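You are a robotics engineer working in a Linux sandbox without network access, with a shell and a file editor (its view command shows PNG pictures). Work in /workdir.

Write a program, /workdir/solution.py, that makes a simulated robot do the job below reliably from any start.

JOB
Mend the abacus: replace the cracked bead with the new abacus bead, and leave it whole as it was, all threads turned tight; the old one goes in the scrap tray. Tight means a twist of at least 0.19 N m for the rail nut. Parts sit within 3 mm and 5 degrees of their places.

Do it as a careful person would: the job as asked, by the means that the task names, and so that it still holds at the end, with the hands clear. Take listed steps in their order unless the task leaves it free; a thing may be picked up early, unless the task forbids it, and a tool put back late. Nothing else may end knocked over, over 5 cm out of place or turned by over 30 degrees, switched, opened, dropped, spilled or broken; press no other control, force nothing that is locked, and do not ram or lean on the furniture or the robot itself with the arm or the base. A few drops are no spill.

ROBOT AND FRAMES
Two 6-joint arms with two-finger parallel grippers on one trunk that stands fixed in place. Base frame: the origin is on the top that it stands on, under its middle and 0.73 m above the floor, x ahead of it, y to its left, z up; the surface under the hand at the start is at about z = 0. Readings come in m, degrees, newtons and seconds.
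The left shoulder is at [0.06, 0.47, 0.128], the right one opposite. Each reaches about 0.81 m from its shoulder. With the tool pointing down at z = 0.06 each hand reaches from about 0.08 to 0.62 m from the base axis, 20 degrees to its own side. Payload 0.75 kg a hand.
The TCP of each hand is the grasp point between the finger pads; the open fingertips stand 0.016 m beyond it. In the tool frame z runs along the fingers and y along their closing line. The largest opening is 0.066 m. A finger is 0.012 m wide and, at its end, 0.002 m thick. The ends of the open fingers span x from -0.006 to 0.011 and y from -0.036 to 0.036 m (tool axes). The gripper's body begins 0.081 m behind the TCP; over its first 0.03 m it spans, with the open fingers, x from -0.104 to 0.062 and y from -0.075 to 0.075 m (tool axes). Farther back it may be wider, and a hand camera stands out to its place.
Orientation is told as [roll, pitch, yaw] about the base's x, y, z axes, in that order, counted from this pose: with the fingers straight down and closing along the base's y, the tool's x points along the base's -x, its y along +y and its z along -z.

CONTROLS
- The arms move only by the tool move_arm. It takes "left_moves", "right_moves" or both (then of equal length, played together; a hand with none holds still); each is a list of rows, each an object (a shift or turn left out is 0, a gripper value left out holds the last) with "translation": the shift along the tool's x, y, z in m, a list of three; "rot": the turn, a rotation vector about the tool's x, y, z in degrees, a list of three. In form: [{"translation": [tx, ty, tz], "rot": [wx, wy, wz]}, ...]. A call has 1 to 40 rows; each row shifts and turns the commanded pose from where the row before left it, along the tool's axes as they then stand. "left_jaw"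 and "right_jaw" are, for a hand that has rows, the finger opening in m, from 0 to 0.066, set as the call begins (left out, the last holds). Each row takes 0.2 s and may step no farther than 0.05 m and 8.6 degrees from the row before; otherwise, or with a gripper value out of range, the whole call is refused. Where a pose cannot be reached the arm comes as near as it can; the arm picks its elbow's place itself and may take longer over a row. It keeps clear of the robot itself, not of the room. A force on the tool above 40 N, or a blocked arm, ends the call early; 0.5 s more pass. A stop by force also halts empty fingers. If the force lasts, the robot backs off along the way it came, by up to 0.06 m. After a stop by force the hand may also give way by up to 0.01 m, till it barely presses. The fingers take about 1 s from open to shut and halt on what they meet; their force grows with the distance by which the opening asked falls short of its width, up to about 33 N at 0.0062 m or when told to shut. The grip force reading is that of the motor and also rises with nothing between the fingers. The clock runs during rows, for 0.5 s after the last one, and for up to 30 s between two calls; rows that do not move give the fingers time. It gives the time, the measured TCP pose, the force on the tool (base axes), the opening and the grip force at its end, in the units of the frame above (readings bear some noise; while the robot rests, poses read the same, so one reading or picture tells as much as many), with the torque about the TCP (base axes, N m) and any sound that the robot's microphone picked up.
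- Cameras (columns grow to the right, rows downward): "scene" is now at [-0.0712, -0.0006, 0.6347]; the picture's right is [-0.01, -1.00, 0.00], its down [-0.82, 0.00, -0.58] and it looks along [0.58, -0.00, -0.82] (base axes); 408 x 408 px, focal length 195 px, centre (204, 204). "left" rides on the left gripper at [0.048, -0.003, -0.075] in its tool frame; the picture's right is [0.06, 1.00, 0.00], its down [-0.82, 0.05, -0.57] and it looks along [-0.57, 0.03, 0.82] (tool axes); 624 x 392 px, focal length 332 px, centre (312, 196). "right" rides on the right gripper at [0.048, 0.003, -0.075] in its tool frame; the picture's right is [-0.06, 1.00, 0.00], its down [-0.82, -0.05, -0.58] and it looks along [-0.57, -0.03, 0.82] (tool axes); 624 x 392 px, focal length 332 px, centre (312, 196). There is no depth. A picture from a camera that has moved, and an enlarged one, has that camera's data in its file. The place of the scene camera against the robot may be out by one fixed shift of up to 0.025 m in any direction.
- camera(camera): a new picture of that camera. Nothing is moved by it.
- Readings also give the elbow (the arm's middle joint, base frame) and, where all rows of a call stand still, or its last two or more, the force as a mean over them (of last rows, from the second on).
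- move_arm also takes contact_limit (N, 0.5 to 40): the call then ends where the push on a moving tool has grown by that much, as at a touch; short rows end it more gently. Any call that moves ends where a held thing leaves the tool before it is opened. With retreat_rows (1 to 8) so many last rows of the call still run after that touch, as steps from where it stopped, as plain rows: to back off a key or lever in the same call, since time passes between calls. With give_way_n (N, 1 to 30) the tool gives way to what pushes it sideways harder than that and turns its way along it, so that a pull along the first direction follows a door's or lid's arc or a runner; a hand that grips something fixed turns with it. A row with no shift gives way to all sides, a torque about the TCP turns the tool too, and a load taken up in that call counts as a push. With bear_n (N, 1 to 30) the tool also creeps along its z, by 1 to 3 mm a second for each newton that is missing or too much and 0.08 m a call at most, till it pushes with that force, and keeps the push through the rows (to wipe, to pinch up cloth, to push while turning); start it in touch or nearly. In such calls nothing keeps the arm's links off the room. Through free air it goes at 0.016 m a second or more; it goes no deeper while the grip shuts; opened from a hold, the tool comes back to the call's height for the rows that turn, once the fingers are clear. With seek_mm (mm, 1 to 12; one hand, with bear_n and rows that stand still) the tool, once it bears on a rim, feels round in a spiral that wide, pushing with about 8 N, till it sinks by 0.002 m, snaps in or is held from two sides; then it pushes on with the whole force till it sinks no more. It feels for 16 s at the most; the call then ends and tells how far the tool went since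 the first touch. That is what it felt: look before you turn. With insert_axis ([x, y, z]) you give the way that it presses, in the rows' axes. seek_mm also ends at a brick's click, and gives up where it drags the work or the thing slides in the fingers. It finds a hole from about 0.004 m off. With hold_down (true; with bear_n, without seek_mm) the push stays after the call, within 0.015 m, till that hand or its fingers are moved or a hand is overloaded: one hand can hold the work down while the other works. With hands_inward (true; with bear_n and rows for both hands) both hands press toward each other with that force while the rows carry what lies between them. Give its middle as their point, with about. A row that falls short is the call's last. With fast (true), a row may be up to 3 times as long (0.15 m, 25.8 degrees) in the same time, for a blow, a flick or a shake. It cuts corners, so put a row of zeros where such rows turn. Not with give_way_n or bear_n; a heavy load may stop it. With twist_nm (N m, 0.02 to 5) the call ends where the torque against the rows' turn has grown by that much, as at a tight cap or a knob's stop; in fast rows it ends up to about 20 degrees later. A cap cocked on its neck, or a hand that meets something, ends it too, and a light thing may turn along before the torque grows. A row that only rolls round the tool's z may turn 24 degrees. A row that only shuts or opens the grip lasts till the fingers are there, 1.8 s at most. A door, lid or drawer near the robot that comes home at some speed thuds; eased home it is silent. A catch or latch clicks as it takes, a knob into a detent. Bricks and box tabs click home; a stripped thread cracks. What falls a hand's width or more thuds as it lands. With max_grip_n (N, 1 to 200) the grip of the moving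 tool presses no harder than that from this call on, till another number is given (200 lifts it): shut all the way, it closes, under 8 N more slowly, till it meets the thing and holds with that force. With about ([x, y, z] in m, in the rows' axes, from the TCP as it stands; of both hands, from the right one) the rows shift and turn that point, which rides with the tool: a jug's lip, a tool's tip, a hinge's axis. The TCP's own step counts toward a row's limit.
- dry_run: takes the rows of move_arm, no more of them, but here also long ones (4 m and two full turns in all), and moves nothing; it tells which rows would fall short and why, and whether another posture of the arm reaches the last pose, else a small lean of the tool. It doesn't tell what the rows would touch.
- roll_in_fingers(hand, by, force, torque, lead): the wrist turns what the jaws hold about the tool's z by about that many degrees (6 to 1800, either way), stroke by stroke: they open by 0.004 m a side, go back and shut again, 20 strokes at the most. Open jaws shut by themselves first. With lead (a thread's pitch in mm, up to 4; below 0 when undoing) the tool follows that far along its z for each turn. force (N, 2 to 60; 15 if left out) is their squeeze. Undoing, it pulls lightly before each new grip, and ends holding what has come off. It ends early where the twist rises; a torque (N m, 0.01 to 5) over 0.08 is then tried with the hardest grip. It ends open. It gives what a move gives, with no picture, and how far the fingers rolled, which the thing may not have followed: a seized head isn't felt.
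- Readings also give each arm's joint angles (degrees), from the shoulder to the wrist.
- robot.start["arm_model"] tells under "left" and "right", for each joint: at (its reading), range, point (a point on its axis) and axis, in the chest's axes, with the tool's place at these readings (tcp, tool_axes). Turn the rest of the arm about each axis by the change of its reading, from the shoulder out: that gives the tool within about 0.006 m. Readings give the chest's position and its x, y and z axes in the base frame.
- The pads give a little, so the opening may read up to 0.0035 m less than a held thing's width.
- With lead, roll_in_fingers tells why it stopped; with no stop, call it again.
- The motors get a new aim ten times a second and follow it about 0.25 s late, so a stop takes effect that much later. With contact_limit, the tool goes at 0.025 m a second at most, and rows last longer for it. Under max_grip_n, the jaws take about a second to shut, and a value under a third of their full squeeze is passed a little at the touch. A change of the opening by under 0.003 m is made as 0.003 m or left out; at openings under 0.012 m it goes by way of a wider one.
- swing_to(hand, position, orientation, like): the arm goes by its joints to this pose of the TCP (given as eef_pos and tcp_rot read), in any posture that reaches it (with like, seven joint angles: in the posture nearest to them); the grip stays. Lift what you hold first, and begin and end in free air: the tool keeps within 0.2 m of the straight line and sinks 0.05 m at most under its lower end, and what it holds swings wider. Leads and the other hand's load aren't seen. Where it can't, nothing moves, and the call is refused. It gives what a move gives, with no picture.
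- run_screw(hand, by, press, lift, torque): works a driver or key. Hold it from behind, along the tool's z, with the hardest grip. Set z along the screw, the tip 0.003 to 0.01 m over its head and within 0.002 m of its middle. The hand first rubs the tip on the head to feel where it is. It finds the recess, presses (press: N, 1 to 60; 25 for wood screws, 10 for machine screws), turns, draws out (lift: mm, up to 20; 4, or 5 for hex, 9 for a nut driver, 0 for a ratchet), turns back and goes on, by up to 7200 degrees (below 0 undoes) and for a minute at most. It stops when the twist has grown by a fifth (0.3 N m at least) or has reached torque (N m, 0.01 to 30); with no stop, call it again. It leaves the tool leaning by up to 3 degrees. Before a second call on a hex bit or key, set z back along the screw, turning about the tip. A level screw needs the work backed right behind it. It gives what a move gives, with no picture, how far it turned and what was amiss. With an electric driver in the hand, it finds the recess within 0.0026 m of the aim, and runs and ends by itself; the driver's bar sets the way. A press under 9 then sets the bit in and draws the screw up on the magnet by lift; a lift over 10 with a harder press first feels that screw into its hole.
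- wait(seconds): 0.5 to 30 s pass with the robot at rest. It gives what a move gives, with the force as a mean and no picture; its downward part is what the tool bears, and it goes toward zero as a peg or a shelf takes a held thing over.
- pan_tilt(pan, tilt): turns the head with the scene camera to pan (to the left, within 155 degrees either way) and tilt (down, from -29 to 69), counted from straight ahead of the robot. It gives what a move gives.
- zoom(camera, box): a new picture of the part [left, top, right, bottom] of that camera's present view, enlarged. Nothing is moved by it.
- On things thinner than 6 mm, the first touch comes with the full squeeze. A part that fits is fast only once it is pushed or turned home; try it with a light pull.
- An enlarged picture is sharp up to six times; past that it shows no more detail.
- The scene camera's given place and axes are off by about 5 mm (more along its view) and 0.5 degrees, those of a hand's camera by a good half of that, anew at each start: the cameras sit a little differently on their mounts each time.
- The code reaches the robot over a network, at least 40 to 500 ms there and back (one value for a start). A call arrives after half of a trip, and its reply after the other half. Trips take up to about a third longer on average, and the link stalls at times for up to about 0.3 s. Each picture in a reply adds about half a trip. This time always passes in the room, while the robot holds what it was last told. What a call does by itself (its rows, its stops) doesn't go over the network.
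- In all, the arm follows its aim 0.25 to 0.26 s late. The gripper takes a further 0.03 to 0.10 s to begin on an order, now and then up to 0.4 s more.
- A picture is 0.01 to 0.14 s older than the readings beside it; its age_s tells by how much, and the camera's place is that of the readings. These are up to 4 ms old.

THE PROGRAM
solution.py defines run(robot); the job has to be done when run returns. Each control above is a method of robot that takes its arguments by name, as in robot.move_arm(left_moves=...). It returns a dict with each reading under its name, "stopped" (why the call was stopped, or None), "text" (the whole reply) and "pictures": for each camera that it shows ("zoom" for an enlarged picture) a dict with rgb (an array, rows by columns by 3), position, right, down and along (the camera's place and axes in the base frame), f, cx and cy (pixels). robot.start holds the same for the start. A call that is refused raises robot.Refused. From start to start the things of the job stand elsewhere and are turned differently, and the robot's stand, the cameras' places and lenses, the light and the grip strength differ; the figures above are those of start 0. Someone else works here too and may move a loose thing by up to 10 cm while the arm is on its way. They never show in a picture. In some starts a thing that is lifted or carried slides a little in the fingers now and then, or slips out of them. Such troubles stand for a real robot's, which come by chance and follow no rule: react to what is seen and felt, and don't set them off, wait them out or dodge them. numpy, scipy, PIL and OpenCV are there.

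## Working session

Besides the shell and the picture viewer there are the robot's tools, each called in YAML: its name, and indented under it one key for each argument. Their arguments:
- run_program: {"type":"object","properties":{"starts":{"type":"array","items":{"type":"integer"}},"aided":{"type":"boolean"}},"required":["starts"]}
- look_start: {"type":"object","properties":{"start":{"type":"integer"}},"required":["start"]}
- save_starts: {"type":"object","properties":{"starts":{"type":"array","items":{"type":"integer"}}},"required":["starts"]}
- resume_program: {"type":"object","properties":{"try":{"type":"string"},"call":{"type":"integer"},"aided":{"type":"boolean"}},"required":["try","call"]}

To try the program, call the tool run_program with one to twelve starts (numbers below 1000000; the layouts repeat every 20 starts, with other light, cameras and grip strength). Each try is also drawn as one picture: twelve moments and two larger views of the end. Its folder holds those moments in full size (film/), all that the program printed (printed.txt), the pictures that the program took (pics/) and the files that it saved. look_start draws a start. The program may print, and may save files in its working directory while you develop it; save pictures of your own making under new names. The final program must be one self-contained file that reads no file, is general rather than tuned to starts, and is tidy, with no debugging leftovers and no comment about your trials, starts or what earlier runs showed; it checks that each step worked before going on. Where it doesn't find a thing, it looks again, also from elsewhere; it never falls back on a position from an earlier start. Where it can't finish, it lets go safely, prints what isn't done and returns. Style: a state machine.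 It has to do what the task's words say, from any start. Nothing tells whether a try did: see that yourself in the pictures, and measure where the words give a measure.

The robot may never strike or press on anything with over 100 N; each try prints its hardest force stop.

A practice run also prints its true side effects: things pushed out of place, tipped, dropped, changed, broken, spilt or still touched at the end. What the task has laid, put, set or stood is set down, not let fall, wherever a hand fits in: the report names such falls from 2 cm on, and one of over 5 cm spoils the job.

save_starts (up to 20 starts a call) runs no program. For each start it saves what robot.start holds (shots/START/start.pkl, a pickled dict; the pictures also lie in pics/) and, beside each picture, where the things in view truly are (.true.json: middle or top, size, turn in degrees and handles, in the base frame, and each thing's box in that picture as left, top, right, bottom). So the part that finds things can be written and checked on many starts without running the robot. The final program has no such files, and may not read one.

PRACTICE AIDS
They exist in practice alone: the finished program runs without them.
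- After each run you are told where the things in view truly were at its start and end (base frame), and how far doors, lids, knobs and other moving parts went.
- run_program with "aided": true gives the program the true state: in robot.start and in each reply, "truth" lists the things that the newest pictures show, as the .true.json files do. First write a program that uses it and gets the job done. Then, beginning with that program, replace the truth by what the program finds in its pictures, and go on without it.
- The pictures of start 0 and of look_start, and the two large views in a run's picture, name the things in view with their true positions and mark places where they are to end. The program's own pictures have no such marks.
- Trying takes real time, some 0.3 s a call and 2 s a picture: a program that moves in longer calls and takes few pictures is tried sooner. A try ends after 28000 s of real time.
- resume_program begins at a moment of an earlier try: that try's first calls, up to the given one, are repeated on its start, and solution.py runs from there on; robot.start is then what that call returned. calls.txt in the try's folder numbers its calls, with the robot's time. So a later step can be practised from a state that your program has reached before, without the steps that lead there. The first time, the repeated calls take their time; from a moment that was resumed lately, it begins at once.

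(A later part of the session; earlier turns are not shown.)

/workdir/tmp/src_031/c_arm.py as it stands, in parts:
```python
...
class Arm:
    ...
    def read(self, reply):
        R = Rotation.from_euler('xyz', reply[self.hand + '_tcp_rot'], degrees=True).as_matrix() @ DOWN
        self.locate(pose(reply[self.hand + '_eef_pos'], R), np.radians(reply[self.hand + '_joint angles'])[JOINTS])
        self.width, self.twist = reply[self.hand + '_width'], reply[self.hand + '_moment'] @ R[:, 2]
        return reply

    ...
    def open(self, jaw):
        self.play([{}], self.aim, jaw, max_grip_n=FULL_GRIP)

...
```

```bash
cd /workdir; cat src/c_arm.py
```

```text
# ---------------------------------------------------------------- arms
HANDS = ('left', 'right')
JOINTS = [0, 1, 3, 4, 5, 6]
DOWN = np.diag([-1., 1, -1])
FRICTION = np.radians([.25, .58, .52, .19, .17, .35])      # how far a joint trails its aim, either way
SLIP = np.radians([.13, .2, .18, .07, .08, .12])           # how unevenly a joint makes a small step
SCATTER = .001                                             # how far the aim of any one move is off
STRETCH = .592                                             # the farthest that the wrist is sent from the shoulder
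SWING = np.radians(75)                                     # the farthest that an arm is swung toward the trunk
TWIST = np.radians(155)                                    # the farthest that the wrist is rolled either way
LONG_ROLL = np.radians(23.9)                               # the most that the wrist rolls in one row
WIDE, FULL_GRIP = .066, 200
PAD_X = .002                                               # how far the middle of the pads lies off the wrist's axis


class Stopped(Exception):
    """A move ended early, or the hand no longer holds its load."""


def grasp_pose(p, yaw, pitch=0):
    """Fingers down at p; the camera looks toward `yaw`, and `pitch` swings the fingertips that way."""
    return pose(p, rot(UP * yaw) @ rot((0, -pitch, 0)) @ DOWN)


class Chain:
    """The joints of one arm."""

    def __init__(self, model, chest):
        self.axes = unit(np.array(model['axis'])[JOINTS])
        self.points = np.array(model['point'])[JOINTS] + chest
        self.zero = np.radians(model['at'])[JOINTS]
        U, _, V = np.linalg.svd(np.array(model['tool_axes']).T)
        self.tool = pose(model['tcp'] + chest, U @ V)
        self.shoulder = self.points[1]
        self.wrist = apply(inv(self.tool), self.points[4])
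        self.upper, self.fore = np.linalg.norm(self.points[[1, 4]] - self.points[2], axis=1)

    def forward(self, q):
        """The tool's pose, its rates by joint, and the joints' places."""
        T, axes, points = np.eye(4), [], []
        for axis, point, angle in zip(self.axes, self.points, q - self.zero):
            axes.append(T[:3, :3] @ axis)
            points.append(apply(T, point))
            R = rot(axis * angle)
            T = T @ pose(point - R @ point, R)
        T = T @ self.tool
        return T, np.c_[np.cross(axes, T[:3, 3] - points), axes].T, np.array(points)

    def levers(self, q):
        """How far out from the shoulder and from the elbow the wrist's weight hangs."""
        points = self.forward(q)[2]
        out = np.hypot(*(points[[4, 2]] - self.shoulder)[:, :2].T)
        return np.array([0, out[0], out[0] - out[1], 0, 0, 0])

    def solve(self, T, q, forward=None):
        for _ in range(40):
            now, J = (forward or self.forward)(q)[:2]
            miss = gap(T, now)
            if np.abs(miss).max() < 2e-6:
                break
            change = np.linalg.solve(J.T @ J + 1e-6 * np.eye(6), J.T @ miss)
            q = q + change / max(1, np.abs(change).max() / .3)
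        return q

    def azimuth(self, p):
        return np.arctan2(p[..., 1] - self.shoulder[1], p[..., 0] - self.shoulder[0])

    def wrist_at(self, T):
        return T[..., :3, :3] @ self.wrist + T[..., :3, 3]

    def elbow_at(self, T):
        out = self.wrist_at(T) - self.shoulder
        length = np.linalg.norm(out, axis=-1, keepdims=True)
        along = (length ** 2 + self.upper ** 2 - self.fore ** 2) / (2 * length)
        over = unit(np.cross(np.cross(out, UP), out))
        return self.shoulder + out * along / length + over * np.sqrt(np.maximum(self.upper ** 2 - along ** 2, 0))

    def wrist_angles(self, T):
        """How far the forearm is rolled, the wrist is bent and the hand is rolled at a tool pose."""
        wrist = self.wrist_at(T)
        forearm = unit(wrist - self.elbow_at(T))
        hinge = unit(np.cross(forearm, T[..., :3, 2]))
        x, y = ((hinge * T[..., :3, k]).sum(-1) for k in (0, 1))
        level_hinge = unit(np.cross(UP, wrist - self.shoulder))
        return np.arccos((hinge * level_hinge).sum(-1)), np.arccos((forearm * T[..., :3, 2]).sum(-1)), np.arctan2(-x, y)

    def roll_at(self, T):
        return self.wrist_angles(T)[2]


class Belief:
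    """A Kalman filter for where the abacus stands and for how each hand truly lies against its readings.

    Per arm it holds six joint offsets, the give of shoulder and elbow under weight, and a rest that fades as the arm moves."""
    REST = np.array([.0012] * 3 + [.004] * 3)

    def __init__(self):
        arm = np.r_[np.radians([2, 1.5, 1.5, 3.5, 2, 3.5]), .03, .03, self.REST]
        self.x = np.zeros(31)
        self.P = np.diag(np.r_[.015, .015, .03, arm, arm] ** 2)

    @property
    def abacus(self):
        return level(self.x[:2], self.x[2])

    def jolt(self):
        """The frame has been touched, so it may have shifted in its stand."""
        self.P[:3, :3] += np.diag([.0006, .0006, .004]) ** 2

    @staticmethod
    def share_of(arm):
        return 3 + 14 * HANDS.index(arm.hand) + np.arange(14)

    def true(self, arm, q):
        """The true pose of the tool at the read joints q, its rates by joint and its rates by state."""
        x, levers = self.x[self.share_of(arm)], arm.chain.levers(q)
        T, J, _ = arm.chain.forward(q + x[:6] + levers * np.r_[0, x[6:8], 0, 0, 0])
        H = np.zeros((6, len(self.x)))
        H[:, self.share_of(arm)] = np.c_[J, (J * levers)[:, 1:3], np.eye(6)]
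        return nudged(T, x[8:]), J, H

    def against_abacus(self, arm):
        """The rates by state of the tool's pose against the abacus, in the axes of the abacus."""
        T, _, H = self.true(arm, arm.q)
        H[:2, :2] = -np.eye(2)
        H[:, 2] = -np.r_[np.cross(UP, T[:3, 3] - self.abacus[:3, 3]), UP]
        return np.kron(np.eye(2), self.abacus[:3, :3].T) @ H

    def doubt(self, H):
        return np.sqrt(np.diag(H @ self.P @ H.T))

    def fade(self, arm, travel):
        keep, rest = np.exp(-travel / 1.2), self.share_of(arm)[8:]
        self.x[rest] *= keep
        self.P[rest] *= keep
        self.P[:, rest] *= keep
        self.P[rest, rest] += (1 - keep ** 2) * self.REST ** 2

    def learn(self, H, miss, noise):
        gain = self.P @ H.T @ np.linalg.inv(H @ self.P @ H.T + noise)
        self.x += gain @ miss
        self.P -= gain @ H @ self.P
        self.P = (self.P + self.P.T) / 2


class Arm:
    """Moves one hand to true poses, making up for the sag and the friction of its joints."""

    def __init__(self, robot, hand, belief):
        self.robot, self.hand, self.belief = robot, hand, belief
        self.side = 1 if hand == 'left' else -1
        self.chain = Chain(robot.start['arm_model'][hand], np.array(robot.start['chest position']))
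        self.q, self.bias = self.chain.zero, np.zeros(6)
        self.load, self.hold = None, np.eye(4)      # the part in the fingers, and its pose in the tool's axes
        self.read(robot.start)
        self.lose_aim()
        self.mount = self.told_mount = inv(self.chain.forward(self.q)[0]) @ Picture(robot.start['pictures'][hand]).told
        belief.learn(self.true(self.q)[2][:3], np.zeros(3), np.eye(3) * .006 ** 2)

    # readings
    def locate(self, T, near):
        q = self.chain.solve(T, near)
        self.belief.fade(self, np.linalg.norm((q - self.q) * (1, 1, 1, 1, 1, .3)))
        self.q = q

    def read(self, reply):
        R = Rotation.from_euler('xyz', reply[self.hand + '_tcp_rot'], degrees=True).as_matrix() @ DOWN
        self.locate(pose(reply[self.hand + '_eef_pos'], R), np.radians(reply[self.hand + '_joint angles'])[JOINTS])
        self.width, self.twist = reply[self.hand + '_width'], reply[self.hand + '_moment'] @ R[:, 2]
        return reply

    def picture(self):
        pic = Picture(self.robot.camera(camera=self.hand)['pictures'][self.hand])
        self.locate(pic.told @ inv(self.told_mount), self.q)
        pic.hide_fingers(self.mount, self.width)
        return pic

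    def true(self, q):
        return self.belief.true(self, q)

    @property
    def T(self):
        return self.true(self.q)[0]

    @property
    def eye(self):
        return self.T @ self.mount

    @property
    def tip(self):
        """The point of the tool whose place counts: the underside of the load, or the spot between the pads."""
        return self.hold[:3, 3] if self.load else UP * .009

    @property
    def crosswise(self):
        """Whether the pads hold the load by its faces or edges rather than by its girth."""
        return abs(self.hold[1, 2]) > .15

    def grips(self, part):
        return (.01 if self.crosswise else part.width - .007) < self.width < part.width + .003

    def miss(self, T):
        """How far the tip and the tool's turn are from what T asks, and the rates of that by joint."""
        now, J, _ = self.true(self.q)
        J = np.r_[J[:3] + np.cross(J[3:].T, now[:3, :3] @ self.tip).T, J[3:]]
        return np.r_[apply(T, self.tip) - apply(now, self.tip), gap(T, now)[3:]], J

    # reach
    def overreach(self, T):
        """The level shift that would bring the wrist within the arm's length and within its swing."""
        wrist = self.chain.wrist_at(T)
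        out = wrist - self.chain.shoulder
        flat = out * (1, 1, 0)
        length, radius = (np.linalg.norm(v, axis=-1, keepdims=True) for v in (out, flat))
        swing = -self.side * self.chain.azimuth(wrist)[..., None] - self.belief.x[self.belief.share_of(self)[0]]
        return self.side * np.cross(UP, flat) * np.maximum(swing - SWING, 0) - flat / radius * np.maximum(length - STRETCH, 0)

    def reaches(self, T):
        """Whether the arm takes up a tool pose as it is, with its joints well inside their ranges."""
        forearm, bend, roll = self.chain.wrist_angles(T)
        wrist = self.chain.wrist_at(T)
        roomy = (np.linalg.norm(wrist - self.chain.shoulder, axis=-1) > .2) & (self.side * self.chain.azimuth(wrist) < .6)
        return (np.linalg.norm(self.overreach(T), axis=-1) < .001) & roomy & (forearm < 1.2) & (bend > .4) & (bend < 2.05) & (np.abs(roll) < TWIST)

    def within_reach(self, T):
        """T, leant about the tip as far as the arm's reach asks."""
        for _ in range(30):
            shift, tip = self.overreach(T), apply(T, self.tip)
            if np.linalg.norm(shift) < 5e-5 or T[2, 2] > -.6:
                break
            lever = self.chain.wrist_at(T) - tip
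            R = rot(np.cross(lever, shift) / max(lever @ lever, 2 * np.linalg.norm(shift)))
            T = pose(tip - R @ tip, R) @ T
        return T

    # the aim of the joints, which they trail by their sag and their slack
    def sag(self, q):
        return self.bias + np.radians([0, .6, -.5, 0, 0, 0]) + np.radians([0, -3.6, 0, 0, 0, 0]) * self.chain.levers(q)

    def rebias(self, way):
        """After a move in free air; `way` is the direction in which each joint last moved, or 0."""
        lag = self.aim - self.q - self.sag(self.q)
        self.slack = np.where(way == 0, np.clip(lag, -FRICTION, FRICTION), way * FRICTION)
        scatter, doubt = np.linalg.inv(self.chain.forward(self.q)[1])[:, :3] * SCATTER, (.8 * FRICTION) ** 2
        noise = scatter @ scatter.T + np.diag(doubt + SLIP ** 2 + (way == 0) * FRICTION ** 2)
        self.bias = np.clip(self.bias + doubt * np.linalg.solve(noise, lag - self.slack), -.02, .02)

    def lose_aim(self):
        self.aim, self.slack = self.q, np.clip(-self.sag(self.q), -FRICTION, FRICTION)

    def set_aim(self):
        """Tell the robot the aim outright; only in free air."""
        self.bias = np.zeros(6)
        aim = self.q + self.sag(self.q)
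        T = self.chain.forward(aim)[0]
        angles = Rotation.from_matrix(T[:3, :3] @ DOWN).as_euler('xyz', degrees=True)
        try:
            self.read(self.robot.swing_to(hand=self.hand, position=T[:3, 3].tolist(), orientation=angles.tolist(),
                                          like=np.insert(np.degrees(aim), 2, 0).tolist()))
        except self.robot.Refused:
            return
        self.aim = aim
        self.rebias(np.zeros(6))

    def rows(self, aims):
        poses, rows = [self.chain.forward(q)[0] for q in [self.aim] + aims], []
        for a, b in zip(poses, poses[1:]):
            d = gap(inv(a) @ b, np.eye(4))
            n = int(max(np.linalg.norm(d[:3]) / .045, np.linalg.norm(d[3:]) / .145)) + 1
            rows += [{'translation': (rot(-d[3:] * k / n) @ d[:3] / n).tolist(), 'rot': np.degrees(d[3:] / n).tolist()} for k in range(n)]
        return rows

    def play(self, rows, aim, jaw=None, **options):
        if jaw is not None:
            options[self.hand + '_jaw'] = float(min(jaw, WIDE))
        self.aim = aim
        for k in range(0, len(rows), 40):
            reason = self.read(self.robot.move_arm(**{self.hand + '_moves': rows[k:k + 40]}, **options))['stopped']
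            if reason:
                self.lose_aim()
                raise Stopped(reason)
        if self.load and self.width < self.load.width / 3:
            raise Stopped('the fingers are empty')

    # moves
    def open(self, jaw):
        self.play([{}], self.aim, jaw, max_grip_n=FULL_GRIP)

    def shut(self, force=FULL_GRIP):
        """Shut the fingers, with each joint's aim amid its slack, where the joint stands firmest."""
        aim, self.slack = self.aim - self.slack, np.zeros(6)
        self.play(self.rows([aim]) + [{}] * 4, aim, 0, max_grip_n=force)

    def roll_toward(self, yaw):
        """The turn of the wrist, within its range, after which the camera looks toward `yaw`."""
        now = self.chain.roll_at(self.T)
        return now - wrap(now + yaw - heading(self.T))

    def roll(self, angle):
        """Turn the wrist alone; a positive angle runs a nut down."""
        n = int(abs(angle) / LONG_ROLL - 1e-6) + 1
        T, J, _ = self.chain.forward(self.aim)
        change = np.eye(6)[5] * angle * np.sign(J[3:, 5] @ T[:3, 2])
        self.slack[5] = np.sign(change[5]) * FRICTION[5]
        self.play([{'rot': [0, 0, float(np.degrees(angle) / n)]}] * n, self.aim + change)

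    def wring(self, angle, torque, biting):
        """Roll in steps, shorter ones once the thread bites, till the twist reaches the torque or the fingers stray.

        Returns the greatest twist."""
        start, most = self.T, 0
        while angle > .05 and most < torque and np.hypot(*(self.T - start)[:2, 3]) < .005:
            stride = min(angle, LONG_ROLL / 2 if biting or most > torque / 3 else LONG_ROLL)
            self.roll(stride)
            angle, most = angle - stride, max(most, -self.twist)
        return most

    def follow(self, poses, jaw=None, free=True):
        """Pass through true poses that lie close together; `free` tells that nothing holds the hand back."""
        start, q, slack, aims = self.q, self.q, self.slack, []
        for T in poses:
            before, q = q, self.chain.solve(self.within_reach(T), q, self.true)
            slack = np.clip(slack + 6 * (q - before), -FRICTION, FRICTION)
            aims.append(q + self.sag(q) + slack)
        self.slack = slack
        self.play(self.rows(aims), aims[-1], jaw)
        if free:
            self.rebias(np.sign(slack) * (np.abs(slack) == FRICTION) * (np.abs(self.q - start) > .001))

    def line(self, T, pace=.01, jaw=None, free=True):
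        """Go straight to T, at most `pace` in a row."""
        now = self.T
        d = gap(T, now)
        n = int(max(np.linalg.norm(d[:3]) / pace, np.linalg.norm(d[3:]) / .1)) + 1
        self.follow([nudged(now, d * (k + 1) / n) for k in range(n)], jaw, free)

    def pass_height(self, height, way):
        """Go up (way 1) or down (way -1) at least as far as this height, aiming farther while the joints stick; True if it got there."""
        for extra in (.002, .005, .009):
            short = (height - self.T[2, 3]) * way
            if short > 0:
                self.line(raised(self.T, way * (short + extra)), .005, free=False)
        return (height - self.T[2, 3]) * way <= 0

    def route(self, end, height):
        """Poses that lead up from here, across at the given height with little lean, and down to `end`."""
        ends = []
        for T in (self.T, end):
            yaw = self.chain.azimuth(self.chain.wrist_at(T)) + self.chain.roll_at(T)
            ends.append(np.r_[T[:3, 3], yaw, rotvec(rot(-UP * yaw) @ T[:3, :3] @ DOWN)])
        sides, way = [], []
        for e in ends:
            top = np.r_[e[:2], max(e[2], height), e[3], e[4:] / max(1, np.linalg.norm(e[4:]) / .36)]
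            sides.append([e] + [np.r_[(e + top)[:3] / 2, e[3:]]] * bool((top - e)[4:].any()) + [top])
        corners = sides[0] + sides[1][::-1]
        for a, b in zip(corners, corners[1:]):
            n = int(max(np.linalg.norm((b - a)[:3]) / .03, np.linalg.norm((b - a)[3:]) / .13) + .99)
            way += [a + (b - a) * (k + 1) / n for k in range(n)] + [b] * min(n, 2)
        return [self.within_reach(pose(w[:3], rot(UP * w[3]) @ rot(w[4:]) @ DOWN)) for w in way[:-1] or ends[1:]]

    def settle(self, T, across=.001, height=.0015, tilt=.02, turn=.02, tries=6):
        """In free air, step those joints that bring the tool within the given bounds of T most surely."""
        T, bounds, bias = self.within_reach(T), np.array([across, across, height, tilt, tilt, turn]), self.bias
        for k in range(tries + 3):
            miss, J = self.miss(T)
            miss, J = miss / bounds, J / bounds[:, None]
            worst = max(np.hypot(*miss[:2]), abs(miss[2]), np.hypot(*miss[3:5]), abs(miss[5]))
            lag = self.aim - self.q - self.sag(self.q) + self.bias - bias
            blocked = np.linalg.norm((J @ (lag - np.clip(lag, -FRICTION, FRICTION)) * bounds)[:3]) > .009
            if worst <= (1 if k < tries else 2) or blocked:
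                break
            options = []
            for pick in range(1, 64):
                use = (pick >> np.arange(6)) & 1
                change = np.linalg.solve((J * use).T @ (J * use) + 300 * np.eye(6), (J * use).T @ miss)
                risk = use * SLIP * np.where(change * self.slack > 0, .6, 1)
                options.append((((miss - J @ change) ** 2).sum() + ((J * risk) ** 2).sum(), change * use))
            change = min(options, key=lambda option: option[0])[1]
            way, before = np.sign(change), self.q
            aim = self.aim + change + way * np.maximum(.8 * (FRICTION - way * self.slack), .1 * FRICTION)
            self.play(self.rows([aim]), aim)
            self.rebias(way * ((self.q - before) * way > np.minimum(.3 * np.abs(change), .001)))

    def slide_in(self, T):
        """Work a load that rests on a tip toward T, in small steps mostly of the wrist; True once it has sunk below T."""
        pushes = 0
        for steps_left in range(14, -1, -1):
            miss, J = self.miss(self.within_reach(T))
            if miss[2] > .003 or not steps_left:
                return miss[2] > .003
            off = np.hypot(*miss[:2])
            push = pushes < 7 and (off < .0012 or miss[2] < 0)
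            pushes += push
            shift, A = np.r_[unit(miss[:2]) * min(.0025, 1.5 * off), -.001 * push], np.r_[J[:3], .03 * J[3:]]
            change = np.linalg.solve(A.T @ A + np.diag([.003, .03, .03, .0003, .0003, .003]), J[:3].T @ shift)
            change *= np.linalg.norm(shift) / (np.linalg.norm(J[:3] @ change) + 1e-9)
            change[5] += (miss[5] - J[5] @ change) / J[5, 5]
            self.play(self.rows([self.aim + change]), self.aim + change)
```

```bash
cd /workdir; cat src/e_eyes.py
```

```text
# ---------------------------------------------------------------- the parts, and keeping track of them
MIDDLE = UP * .0085      # the point of a part by which it is gripped


class Part:
    """A bead, a nut or the rail. Its origin is the middle of its underside; `home` is its place in the axes of the abacus."""

    def __init__(self, kind, name, home, where='abacus'):
        self.kind, self.name, self.home = kind, name, np.array(home, float)
        self.where = where                  # abacus, stud (a nut that is not tight), hand, lying, tray or lost
        self.T, self.tilt = None, 0         # the level pose of the spot where it was last known, and its lean toward x there
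        self.sure = False                   # whether that lean is known
        self.rise = self.twist = 0          # how far a nut stands over its seat, and the twist that it has held against
        self.undone = 0                     # that rise as reckoned from its turns and from all the looks at it
        self.arm = None                     # the arm that serves its place
        self.tries = self.misses = 0        # the steps begun with it, and the failures to put it on
        self.slips = []                     # the tool poses in which taking it from where it lies has failed
        self.shape = getattr(Shape(), kind)((0, 0, 0))
        self.width = {'nut': .025, 'rail': .03}.get(kind, .028)
        self.entry = STUD_TOP if kind in ('nut', 'rail') else ROD_TOP
        self.spine = np.outer(np.linspace(-.09, .09, 9) if kind == 'rail' else [0], (1, 0, 0))

    def hold(self, pitch=0):
        """Its pose in the tool's axes when it lies amid the pads. Over a bead the gripper's body tips up a little."""
        pitch += .03 * (self.kind in ('bead', 'cracked'))
        return pose((PAD_X, 0, .009)) @ inv(grasp_pose(MIDDLE, 0, pitch))

    def height(self, tilt):
        """How high its middle lies when it rests with this lean."""
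        return max(r * abs(np.sin(tilt)) + (MIDDLE[2] - z) * np.cos(tilt) for _, _, z, r in self.shape.rings + [[0, 0, 0, 0]])

    def lie(self, tilt):
        """Its pose against the spot on which it rests with this lean."""
        return pose(UP * self.height(tilt), rot((0, tilt, 0))) @ pose(-MIDDLE)

    def lies(self):
        """The turns and leans in which it may have come to rest."""
        around = np.radians(np.arange(0, 360, 45))
        if self.kind == 'nut':
            return [(0, 0), (0, np.pi)] + [(turn, np.pi / 2) for turn in around]
        return [(0, 0)] + [(turn, tilt) for tilt, turns in ((.7, around), (np.pi / 2, around[:4])) for turn in turns if self.kind != 'rail']

    def note(self, T):
        """Remember that it rests in this pose."""
        middle, axis = apply(T, MIDDLE), T[:3, 2]
        yaw = np.arctan2(axis[1], axis[0]) if np.hypot(*axis[:2]) > .3 else heading(T)
        self.tilt = np.arctan2(axis @ rot(UP * yaw)[:, 0], axis[2])
        self.T = level(middle, yaw, middle[2] - self.height(self.tilt))

    @property
    def round(self):
        """Whether it can be gripped from any side."""
        return self.kind != 'rail' and abs(np.sin(self.tilt)) < .2


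class Eyes:
    """Finds the abacus, the parts and the tray in pictures."""

    def __init__(self, robot, belief, room):
        self.robot, self.belief, self.room = robot, belief, room
        self.nuts = [Part('nut', name + ' rail nut', (end * STUD_X, 0, RAIL_Z + RAIL_H)) for name, end in (('near', -1), ('far', 1))]
        self.rail = Part('rail', 'rail', (0, 0, RAIL_Z))
        self.beads = {(rod, tier): Part('bead', 'bead', (rod * ROD_GAP, 0, BEAM_Z + tier * BEAD_H)) for rod in RODS for tier in TIERS}
        self.parts = [*self.nuts, self.rail, *self.beads.values()]
        self.tray, self.abacus_in_scene, self.mistakes = None, None, []
        self.stand, self.bulk = Shape().stand(), Shape()
        for x, (length, width), height in BULK:
            self.bulk.box((x - length - .004, -width - .004, 0), (x + length + .004, width + .004, height), PLAIN)

    def those(self, where):
        return [part for part in self.parts if part.where == where]

    def home(self, part, height=None, yaw=None):
        """The part's pose at its place, or over it with its underside at the given height."""
        abacus = self.belief.abacus
        return level(apply(abacus, part.home), heading(abacus) if yaw is None else yaw, part.home[2] + part.rise if height is None else height)

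    def frame(self, without=None):
        return Shape().frame([part for part in self.those('abacus') if part is not without])

    def loose_bodies(self, arm, without=None):
        """The load and any loose nut, in the camera's axes."""
        bodies = [(part, inv(arm.eye) @ self.home(part)) for part in self.those('stud')] + [(arm.load, inv(arm.mount) @ arm.hold)]
        return [(part.shape, T) for part, T in bodies if part and part is not without]

    # the scene camera
    def scene(self, middle=None, radius=None):
        """A picture of the scene camera, or of a part of its view."""
        pic = Picture(self.robot.camera(camera='scene')['pictures']['scene'])
        return pic if middle is None else self.enlarged(pic, middle, radius)

    def enlarged(self, pic, middle, radius):
        X = apply(inv(pic.told), middle)
        half = min(pic.f * radius / X[2], pic.size.min() / 2)
        u = np.clip(pic.pixels(X), half, pic.size - half)
        return Picture(self.robot.zoom(camera='scene', box=np.r_[u - half, u + half].round().tolist())['pictures']['zoom'], pic.table)

    def scene_eye(self, pic):
        return pose(self.belief.abacus[:3, 3] - self.abacus_in_scene) @ pic.told

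    def find_abacus(self):
        """Its pose as the scene camera has it, or None."""
        whole = self.scene()
        view = TopView(whole, whole.told, [], .05)
        timber = view.seen & (view.red > .25) & (view.blue < -.12) & (XY[..., 0] > .05)
        labels, count = ndimage.label(ndimage.binary_closing(timber, iterations=5))
        blobs = sorted((XY[labels == k + 1] for k in range(count)), key=lambda blob: abs(np.log(len(blob) * CELL ** 2 / .025)))
        shape = self.frame().stand()
        for blob in (blob for blob in blobs[:3] if len(blob) > 500):
            middle, (x, y) = blob.mean(0), np.linalg.eigh(np.cov(blob.T))[1][:, 1]
            pic = self.enlarged(whole, (*middle, .07), .19)
            for turn in (0, .4, -.4, .8, -.8, 1.2, -1.2, 1.6):
                guess = inv(pic.told) @ level(middle, np.arctan2(y, x) + turn)
                fit = Fit(pic, shape, guess, [.025, .025, .015, .008, .008, .15]).search((20, 10, 5, 2.5)).refine()
                if fit.share > .7 and fit.count > 150:
                    self.abacus_in_scene = (pic.told @ fit.T)[:3, 3]
                    return pic.told @ fit.T
        return None

    # the abacus in a hand's camera
    def fit_frame(self, arm, pic, spread, without=None):
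        guess, pivot = inv(arm.eye) @ self.belief.abacus, apply(inv(self.belief.abacus), arm.T[:3, 3])
        others = [(self.stand, guess)] + self.loose_bodies(arm) + ([(without.shape, inv(arm.eye) @ self.home(without))] if without else [])
        shape = self.frame(without)
        fit = Fit(pic, shape, guess, spread, others, pivot).refine()
        if fit.share < .7:
            fit = max(fit, Fit(pic, shape, guess, 1.5 * spread, others, pivot).search((5, 2.5)).refine(), key=lambda f: f.share)
        return fit if fit.share > .5 and fit.count > 30 else None

    def sight(self, arm, pic, without=None):
        """Learn from the picture how the hand lies against the frame; True if that was seen."""
        belief, floor = self.belief, np.repeat([.0012, .005], 3)
        H = belief.against_abacus(arm)
        if (belief.doubt(H) > np.repeat([.003, .015], 3)).any():
            fit = Fit(pic, self.frame().stand(), inv(arm.eye) @ belief.abacus, 1.5 * belief.doubt(H) + floor, self.loose_bodies(arm),
                      apply(inv(belief.abacus), arm.T[:3, 3])).search((20, 10, 5, 2.5)).refine()
            if fit.share < .6 or fit.count < 100:
                return False
            belief.learn(H, -fit.offset, 40 * np.linalg.inv(fit.information) + np.diag(np.repeat([.001, .003], 3) ** 2))
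            H = belief.against_abacus(arm)
        fit = self.fit_frame(arm, pic, 1.5 * belief.doubt(H) + floor, without)
        if fit:
            belief.learn(H, -fit.offset, 6 * np.linalg.inv(fit.information) + np.diag(np.repeat([.0002, .001], 3) ** 2))
        return fit is not None

    def redness(self, arm, pic):
        """How red each bead over the beam looks, where it can be seen."""
        u = np.stack(np.meshgrid(*(np.arange(0, n, 4) for n in pic.size)), -1).reshape(-1, 2)
        u = u[pic.shows(u)]
        eye = inv(self.belief.abacus) @ arm.eye
        rays = pic.rays(u) @ eye[:3, :3].T
        depth, material = self.frame().cast(eye[:3, 3], rays)
        u, X = u[material == BEAD], eye[:3, 3] + rays[material == BEAD] * depth[material == BEAD, None]
        places = np.c_[np.round(X[:, 0] / ROD_GAP), np.floor((X[:, 2] - BEAM_Z) / BEAD_H)]
        samples = {place: pic.red[u[:, 1], u[:, 0]][(places == place).all(1)] for place in self.beads}
        return {place: np.median(red) for place, red in samples.items() if len(red) >= 6}

    # single parts in a hand's camera
    def fit_part(self, arm, pic, part, guesses, spread, enough=1.6):
        """The part's pose in the tool's axes, from the first guess that fits well enough or else from the best, or None."""
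        abacus = inv(arm.eye) @ self.belief.abacus
        others = [(self.stand, abacus), (self.frame(part), abacus)] + self.loose_bodies(arm, part)
        best, most = None, 0
        for guess in guesses:
            fit = Fit(pic, part.shape, inv(arm.mount) @ guess, spread(guess) if callable(spread) else spread, others, MIDDLE).search().refine()
            score = fit.share + fit.likeness() if fit.share > .55 and fit.count > 20 else 0
            if score > 1.17 and score + .002 * fit.count > most:
                best, most = arm.mount @ fit.T, score + .002 * fit.count
            if score > enough:
                break
        return best

    def gauge(self, arm, pic):
        """Measure how the load lies in the fingers, where it may have slid or swung; True if it was seen."""
        down, turn = -arm.T[2, :3], .015 if arm.load.kind == 'rail' else 1e-4
        swung = [arm.hold @ pose(MIDDLE, rot((0, tilt, 0))) @ pose(-MIDDLE) for tilt in (-.3, .3)]
        hold = self.fit_part(arm, pic, arm.load, [arm.hold], [.002, .0007, .002, .015, .06, turn])
        if hold is None:
            hold = self.fit_part(arm, pic, arm.load, [pose(.009 * down) @ arm.hold, arm.hold] + swung, [.004, .0007, .004, .015, .15, turn])
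        if hold is not None:
            arm.hold = hold
        return hold is not None

    def find_on_stud(self, arm, pic, nut):
        """Note the axis and the rise of a nut that sits on its stud; True if it was seen."""
        seen = self.fit_part(arm, pic, nut, [inv(arm.T) @ self.home(nut)], [.002, .002, .003, .02, .02, 1e-4])
        nut.note(self.home(nut) if seen is None else arm.T @ seen)
        nut.rise = nut.T[2, 3] - nut.home[2]
        return seen is not None

    def find_on_abacus(self, arm, pic, part):
        """Note a lost part that has fallen back to its place, or that is perched over it."""
        heights = [part.home[2] + .004 * (part.kind == 'nut'), part.entry] + [part.entry - .01] * (part.kind == 'rail')
        guesses = [inv(arm.T) @ self.home(part, height) for height in heights]
        seen = self.fit_part(arm, pic, part, guesses, [.002, .002, .003, .02, .04, .02 if part.kind == 'rail' else 1e-4])
        if seen is None:
            return
        off = apply(inv(self.belief.abacus) @ arm.T @ seen, part.spine) - part.spine - part.home
        if (np.abs(off) < (.003, .003, .008 if part.kind == 'nut' else .003)).all():
            part.where, part.rise = ('stud', off[0, 2]) if part.kind == 'nut' else ('abacus', 0)
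            part.note(arm.T @ seen)
        elif off[:, 2].min() > -.003 and part.home[2] + off[:, 2].max() > RAIL_Z and self.doubts((arm.T @ seen)[:2, 3]) < 2:
            part.where = 'lying'
            part.note(arm.T @ seen)

    def load_on_frame(self, arm):
        """The pose of the load in the frame's own axes, from one picture of both, or None."""
        pic = arm.picture()
        if self.gauge(arm, pic):
            fit = self.fit_frame(arm, pic, np.array([.002, .002, .003, .01, .015, .008]))
            if fit:
                return inv(arm.mount @ fit.T) @ arm.hold
        return None

    def find_lying(self, arm, part):
        """Look closely at the part where it should lie, and note its pose; True if it is there."""
        pic, spot = arm.picture(), part.T
        self.room.note(self.top_view(arm, pic, 0))
        if spot[2, 3] < .02 and part.kind != 'rail':
            found = [T[:2, 3] for T in self.strays(self.top_view(arm, pic, .009), part)] or [spot[:2, 3]]
            xy = min(found, key=lambda xy: np.linalg.norm(xy - spot[:2, 3]))
            spot = level(xy, heading(spot), self.floor(xy))
        lies = [(0, part.tilt)] + [lie for lie in part.lies() if lie != (0, part.tilt)]
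        shifts = (0, -.012, .012) if part.kind == 'rail' else (0,)
        guesses = [inv(arm.T) @ spot @ level((shift, 0), turn) @ part.lie(tilt) for turn, tilt in lies for shift in shifts]
        yaw = .05 if part.kind == 'rail' else .25
        spread = lambda guess: np.hypot([.005, .005, .004, .01, .01, 1e-4], np.r_[0, 0, 0, yaw * self.turning(part, arm.T @ guess)])
        seen = self.fit_part(arm, pic, part, guesses, spread, 1.5 if part.sure and part.kind != 'nut' else 2)
        part.sure = seen is not None
        if seen is None:
            return False
        part.note(arm.T @ seen)
        if spot[2, 3] == 0:
            T, _, H = arm.true(arm.q)
            self.belief.learn((H[2] + np.cross(H[3:].T, T[:3, :3] @ seen[:3, 3])[:, 2])[None], [-part.T[2, 3]], [[.001 ** 2]])
            part.note(arm.T @ seen)
            part.T[2, 3] = 0
        return True

    @staticmethod
    def turning(part, T):
        """How a turn about the upright shows in the part's own axes, leaving out a round part's spin."""
        return np.abs(T[2, :3]) * (1, 1, part.kind == 'rail')

    # the table
    def floor(self, xy):
        if patch(self.belief.abacus, BOARD, xy):
            return BOARD_Z
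        return TRAY_FLOOR if self.tray is not None and patch(self.tray, TRAY, xy) else 0

    def top_view(self, arm, pic, height):
        load = [(arm.load.shape, arm.T @ arm.hold)] if arm.load else []
        return TopView(pic, arm.eye, load if height > RAIL_Z else load + [(self.bulk, self.belief.abacus)], height)

    def doubts(self, xy):
        """How often a find at this place has come to nothing."""
        return sum(np.linalg.norm(xy - other) < .02 for other in self.mistakes)

    def strays(self, view, part):
        """Those things in view that could be this part, as no other part is known to be there."""
        others = [other for other in self.parts if other is not part and other.kind in (part.kind, 'rail')]
        taken = [X[:2] for other in others if other.where == 'lying' for X in apply(other.T, other.spine)]
        taken += [self.home(nut)[:2, 3] for nut in self.nuts if nut.where in ('abacus', 'stud')]
        wanted = self.room.in_reach
        if part.kind == 'cracked':      # its dull colour is also that of paper and print
            wanted = wanted & (distances(self.room.big()) > .012)
        found = [T for T in view.parts(part.kind) if wanted[cells(T[:3, 3])] and self.doubts(T[:2, 3]) < 2]
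        return [T for T in found if all(np.linalg.norm(T[:2, 3] - xy) > .02 for xy in taken)]

    def scan(self, view_at):
        """Take in the table, the tray and any lost part from a picture, given as top views by height; returns the cells seen."""
        floor = view_at(0)
        self.room.note(floor)
        if self.tray is None:
            self.tray = next(iter(view_at(TRAY_H * .7).trays()), None)
        for part in self.those('lost'):
            for T in self.strays(view_at(.009), part)[:1]:
                flipped = part.T is not None and np.cos(heading(T) - heading(part.T)) < 0
                part.T, part.tilt = level(T[:2, 3], heading(T) + np.pi * flipped, self.floor(T[:2, 3])), 0
                part.where = 'tray' if part.kind == 'cracked' and part.T[2, 3] == TRAY_FLOOR else 'lying'
        return floor.seen

    def scan_hand(self, arm, pic):
        for nut in (nut for nut in self.nuts if nut.where == 'lost' and self.rail.where == 'abacus'):
            for T in self.strays(self.top_view(arm, pic, nut.home[2] + .01), nut):
                if patch(self.belief.abacus, (FRAME_X, FRAME_Y), T[:2, 3]):
                    nut.where, nut.T, nut.tilt = 'lying', raised(T, nut.home[2]), 0
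        return self.scan(lambda height: self.top_view(arm, pic, height))

    def scan_scene(self):
        whole, seen = self.scene(), False
        for pic in [self.enlarged(whole, (.28, y, 0), .26) for y in (0, .3, -.3)] + [whole]:
            seen = seen | self.scan(lambda height: TopView(pic, self.scene_eye(pic), [(self.bulk, self.belief.abacus)], height))
        return seen

    def sees_tray(self, view):
        """Whether the tray stands where it was last seen."""
        red, inner, outer = view.scarlet > .5, patch(self.tray, TRAY - .016) & view.seen, ~patch(self.tray, TRAY + .016) & view.seen
        return inner.sum() > 30 and red[inner].mean() > .8 and (red & outer & patch(self.tray, TRAY + .06)).sum() < 60

    def in_tray(self, view):
        """Whether a bead shows amid the red of the tray."""
        found = view.match(1 - view.scarlet, .011, (.006, .012), [0], .55)
        return any((np.abs(apply(inv(self.tray), T[:3, 3])[:2]) < TRAY - .005).all() for _, T in found)

    def low_things(self, without=None, tray=True):
        """The cells under the parts that lie about and under the wall of the tray."""
        mask = np.zeros(XY.shape[:2], bool)
        for part in self.those('lying'):
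            if part is not without:
                mask |= patch(part.T, (FRAME_X if part.kind == 'rail' else .014, .015))
        return mask | patch(self.tray, TRAY) & ~patch(self.tray, TRAY - .005) if tray and self.tray is not None else mask
```

```bash
cd /workdir; python3 -c "
from PIL import Image
import glob
im=Image.open('runs/031_start136/film.png'); print(im.size)
for s in range(136,148):
    fs=sorted(glob.glob(f'runs/031_start{s}/pics/*.png')); print(s, fs[-3:], open(f'runs/031_start{s}/printed.txt').read().strip().splitlines()[-1][:120])
"
```

```text
(1280, 1000)
136 ['runs/031_start136/pics/623_left.png', 'runs/031_start136/pics/636_left.png', 'runs/031_start136/pics/638_left.png'] The abacus is mended, its nuts held against 0.44 and 0.43 N m, and the cracked bead is in the scrap tray.
137 ['runs/031_start137/pics/671_left.png', 'runs/031_start137/pics/680_left.png', 'runs/031_start137/pics/682_left.png'] The abacus is mended, its nuts held against 0.45 and 0.53 N m, and the cracked bead is in the scrap tray.
138 ['runs/031_start138/pics/687_left.png', 'runs/031_start138/pics/696_left.png', 'runs/031_start138/pics/698_left.png'] The abacus is mended, its nuts held against 0.48 and 0.49 N m, and the cracked bead is in the scrap tray.
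139 ['runs/031_start139/pics/653_left.png', 'runs/031_start139/pics/663_left.png', 'runs/031_start139/pics/666_left.png'] The abacus is mended, its nuts held against 0.44 and 0.38 N m, and the cracked bead is in the scrap tray.
140 ['runs/031_start140/pics/656_left.png', 'runs/031_start140/pics/664_left.png', 'runs/031_start140/pics/666_left.png'] The abacus is mended, its nuts held against 0.43 and 0.41 N m, and the cracked bead is in the scrap tray.
141 ['runs/031_start141/pics/634_left.png', 'runs/031_start141/pics/647_left.png', 'runs/031_start141/pics/649_left.png'] The abacus is mended, its nuts held against 0.52 and 0.48 N m, and the cracked bead is in the scrap tray.
142 ['runs/031_start142/pics/658_left.png', 'runs/031_start142/pics/668_left.png', 'runs/031_start142/pics/670_left.png'] The abacus is mended, its nuts held against 0.39 and 0.51 N m, and the cracked bead is in the scrap tray.
143 ['runs/031_start143/pics/579_left.png', 'runs/031_start143/pics/593_left.png', 'runs/031_start143/pics/596_left.png'] The abacus is mended, its nuts held against 0.37 and 0.50 N m, and the cracked bead is in the scrap tray.
144 ['runs/031_start144/pics/608_left.png', 'runs/031_start144/pics/615_left.png', 'runs/031_start144/pics/618_right.png'] The abacus is mended, its nuts held against 0.47 and 0.48 N m, and the cracked bead is in the scrap tray.
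145 ['runs/031_start145/pics/609_left.png', 'runs/031_start145/pics/618_left.png', 'runs/031_start145/pics/620_left.png'] The abacus is mended, its nuts held against 0.43 and 0.43 N m, and the cracked bead is in the scrap tray.
146 ['runs/031_start146/pics/504_left.png', 'runs/031_start146/pics/506_left.png', 'runs/031_start146/pics/508_left.png'] Not done: the rail was not found within reach; the rail is not in its place; the near rail nut is not in its place; the 
147 ['runs/031_start147/pics/625_left.png', 'runs/031_start147/pics/636_left.png', 'runs/031_start147/pics/638_left.png'] The abacus is mended, its nuts held against 0.36 and 0.48 N m, and the cracked bead is in the scrap tray.
```

View /workdir/runs/031_start136/film.png

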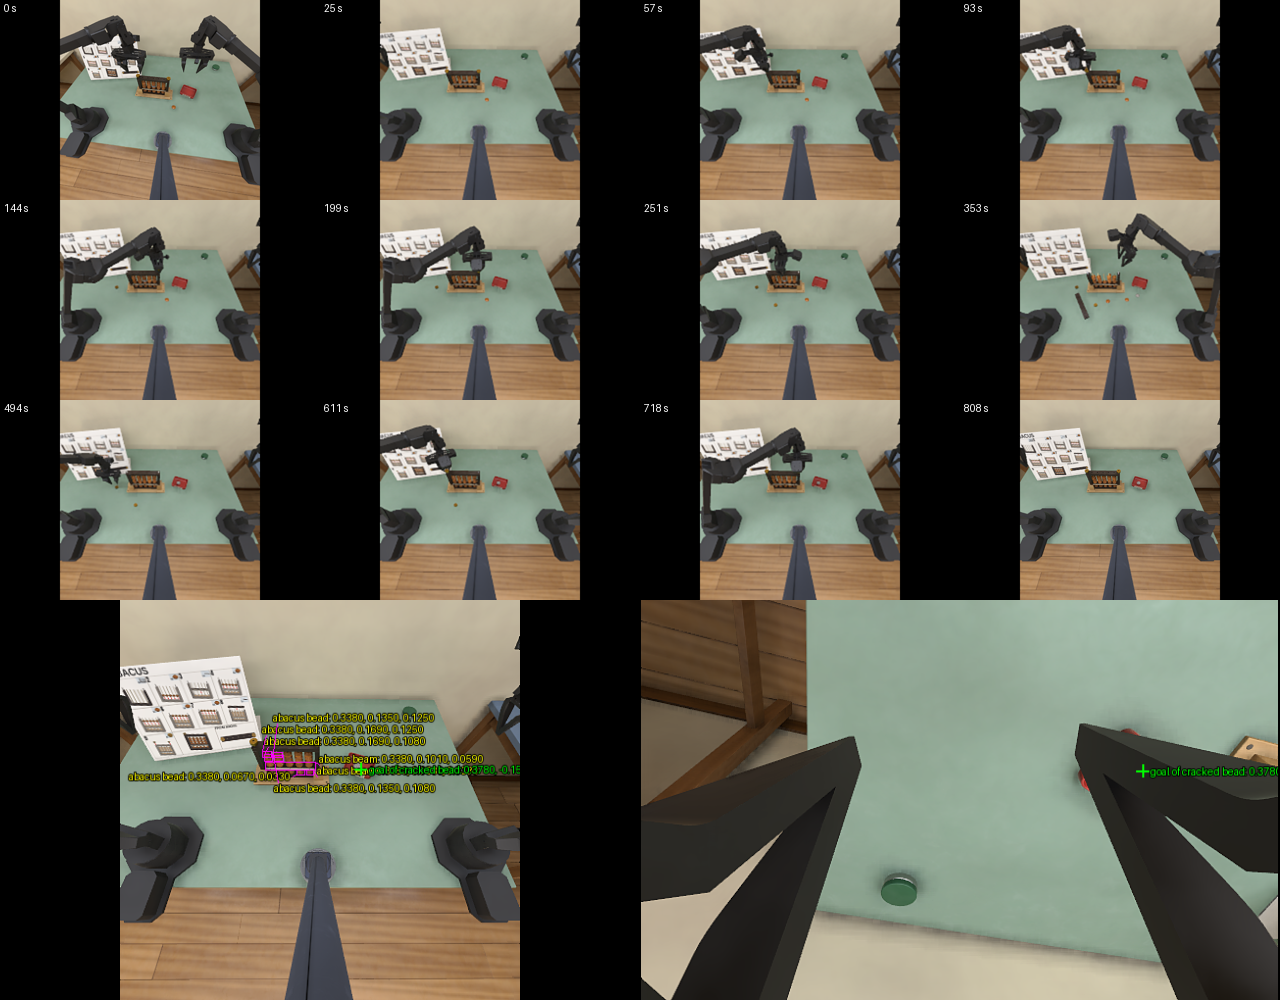

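```bash
cd /workdir; python3 -c "
from PIL import Image, ImageDraw
import glob
S=[s for s in range(136,148) if s!=146]
def sheet(ims,cols,out):
    w,h=ims[0].size
    o=Image.new('RGB',(w*cols,h*((len(ims)+cols-1)//cols)))
    for k,im in enumerate(ims): o.paste(im,((k%cols)*w,(k//cols)*h))
    o.save(out)
a=[];b=[]
for s in S:
    f=sorted(glob.glob(f'runs/031_start{s}/pics/*.png'))[-1]
    im=Image.open(f).convert('RGB').crop((112,0,512,330)); ImageDraw.Draw(im).text((5,5),str(s),fill=(255,255,0)); a.append(im)
    f=sorted(glob.glob(f'runs/031_start{s}/film/*.png'))[-1]
    im=Image.open(f).convert('RGB'); w,h=im.size; im=im.crop((int(w*.12),int(h*.2),int(w*.88),int(h*.7))).resize((465,306),Image.LANCZOS); ImageDraw.Draw(im).text((5,5),str(s),fill=(255,0,0)); b.append(im)
sheet(a,4,'tmp/a.png'); sheet(b,3,'tmp/b.png')
"
```

```text
(no output)
```

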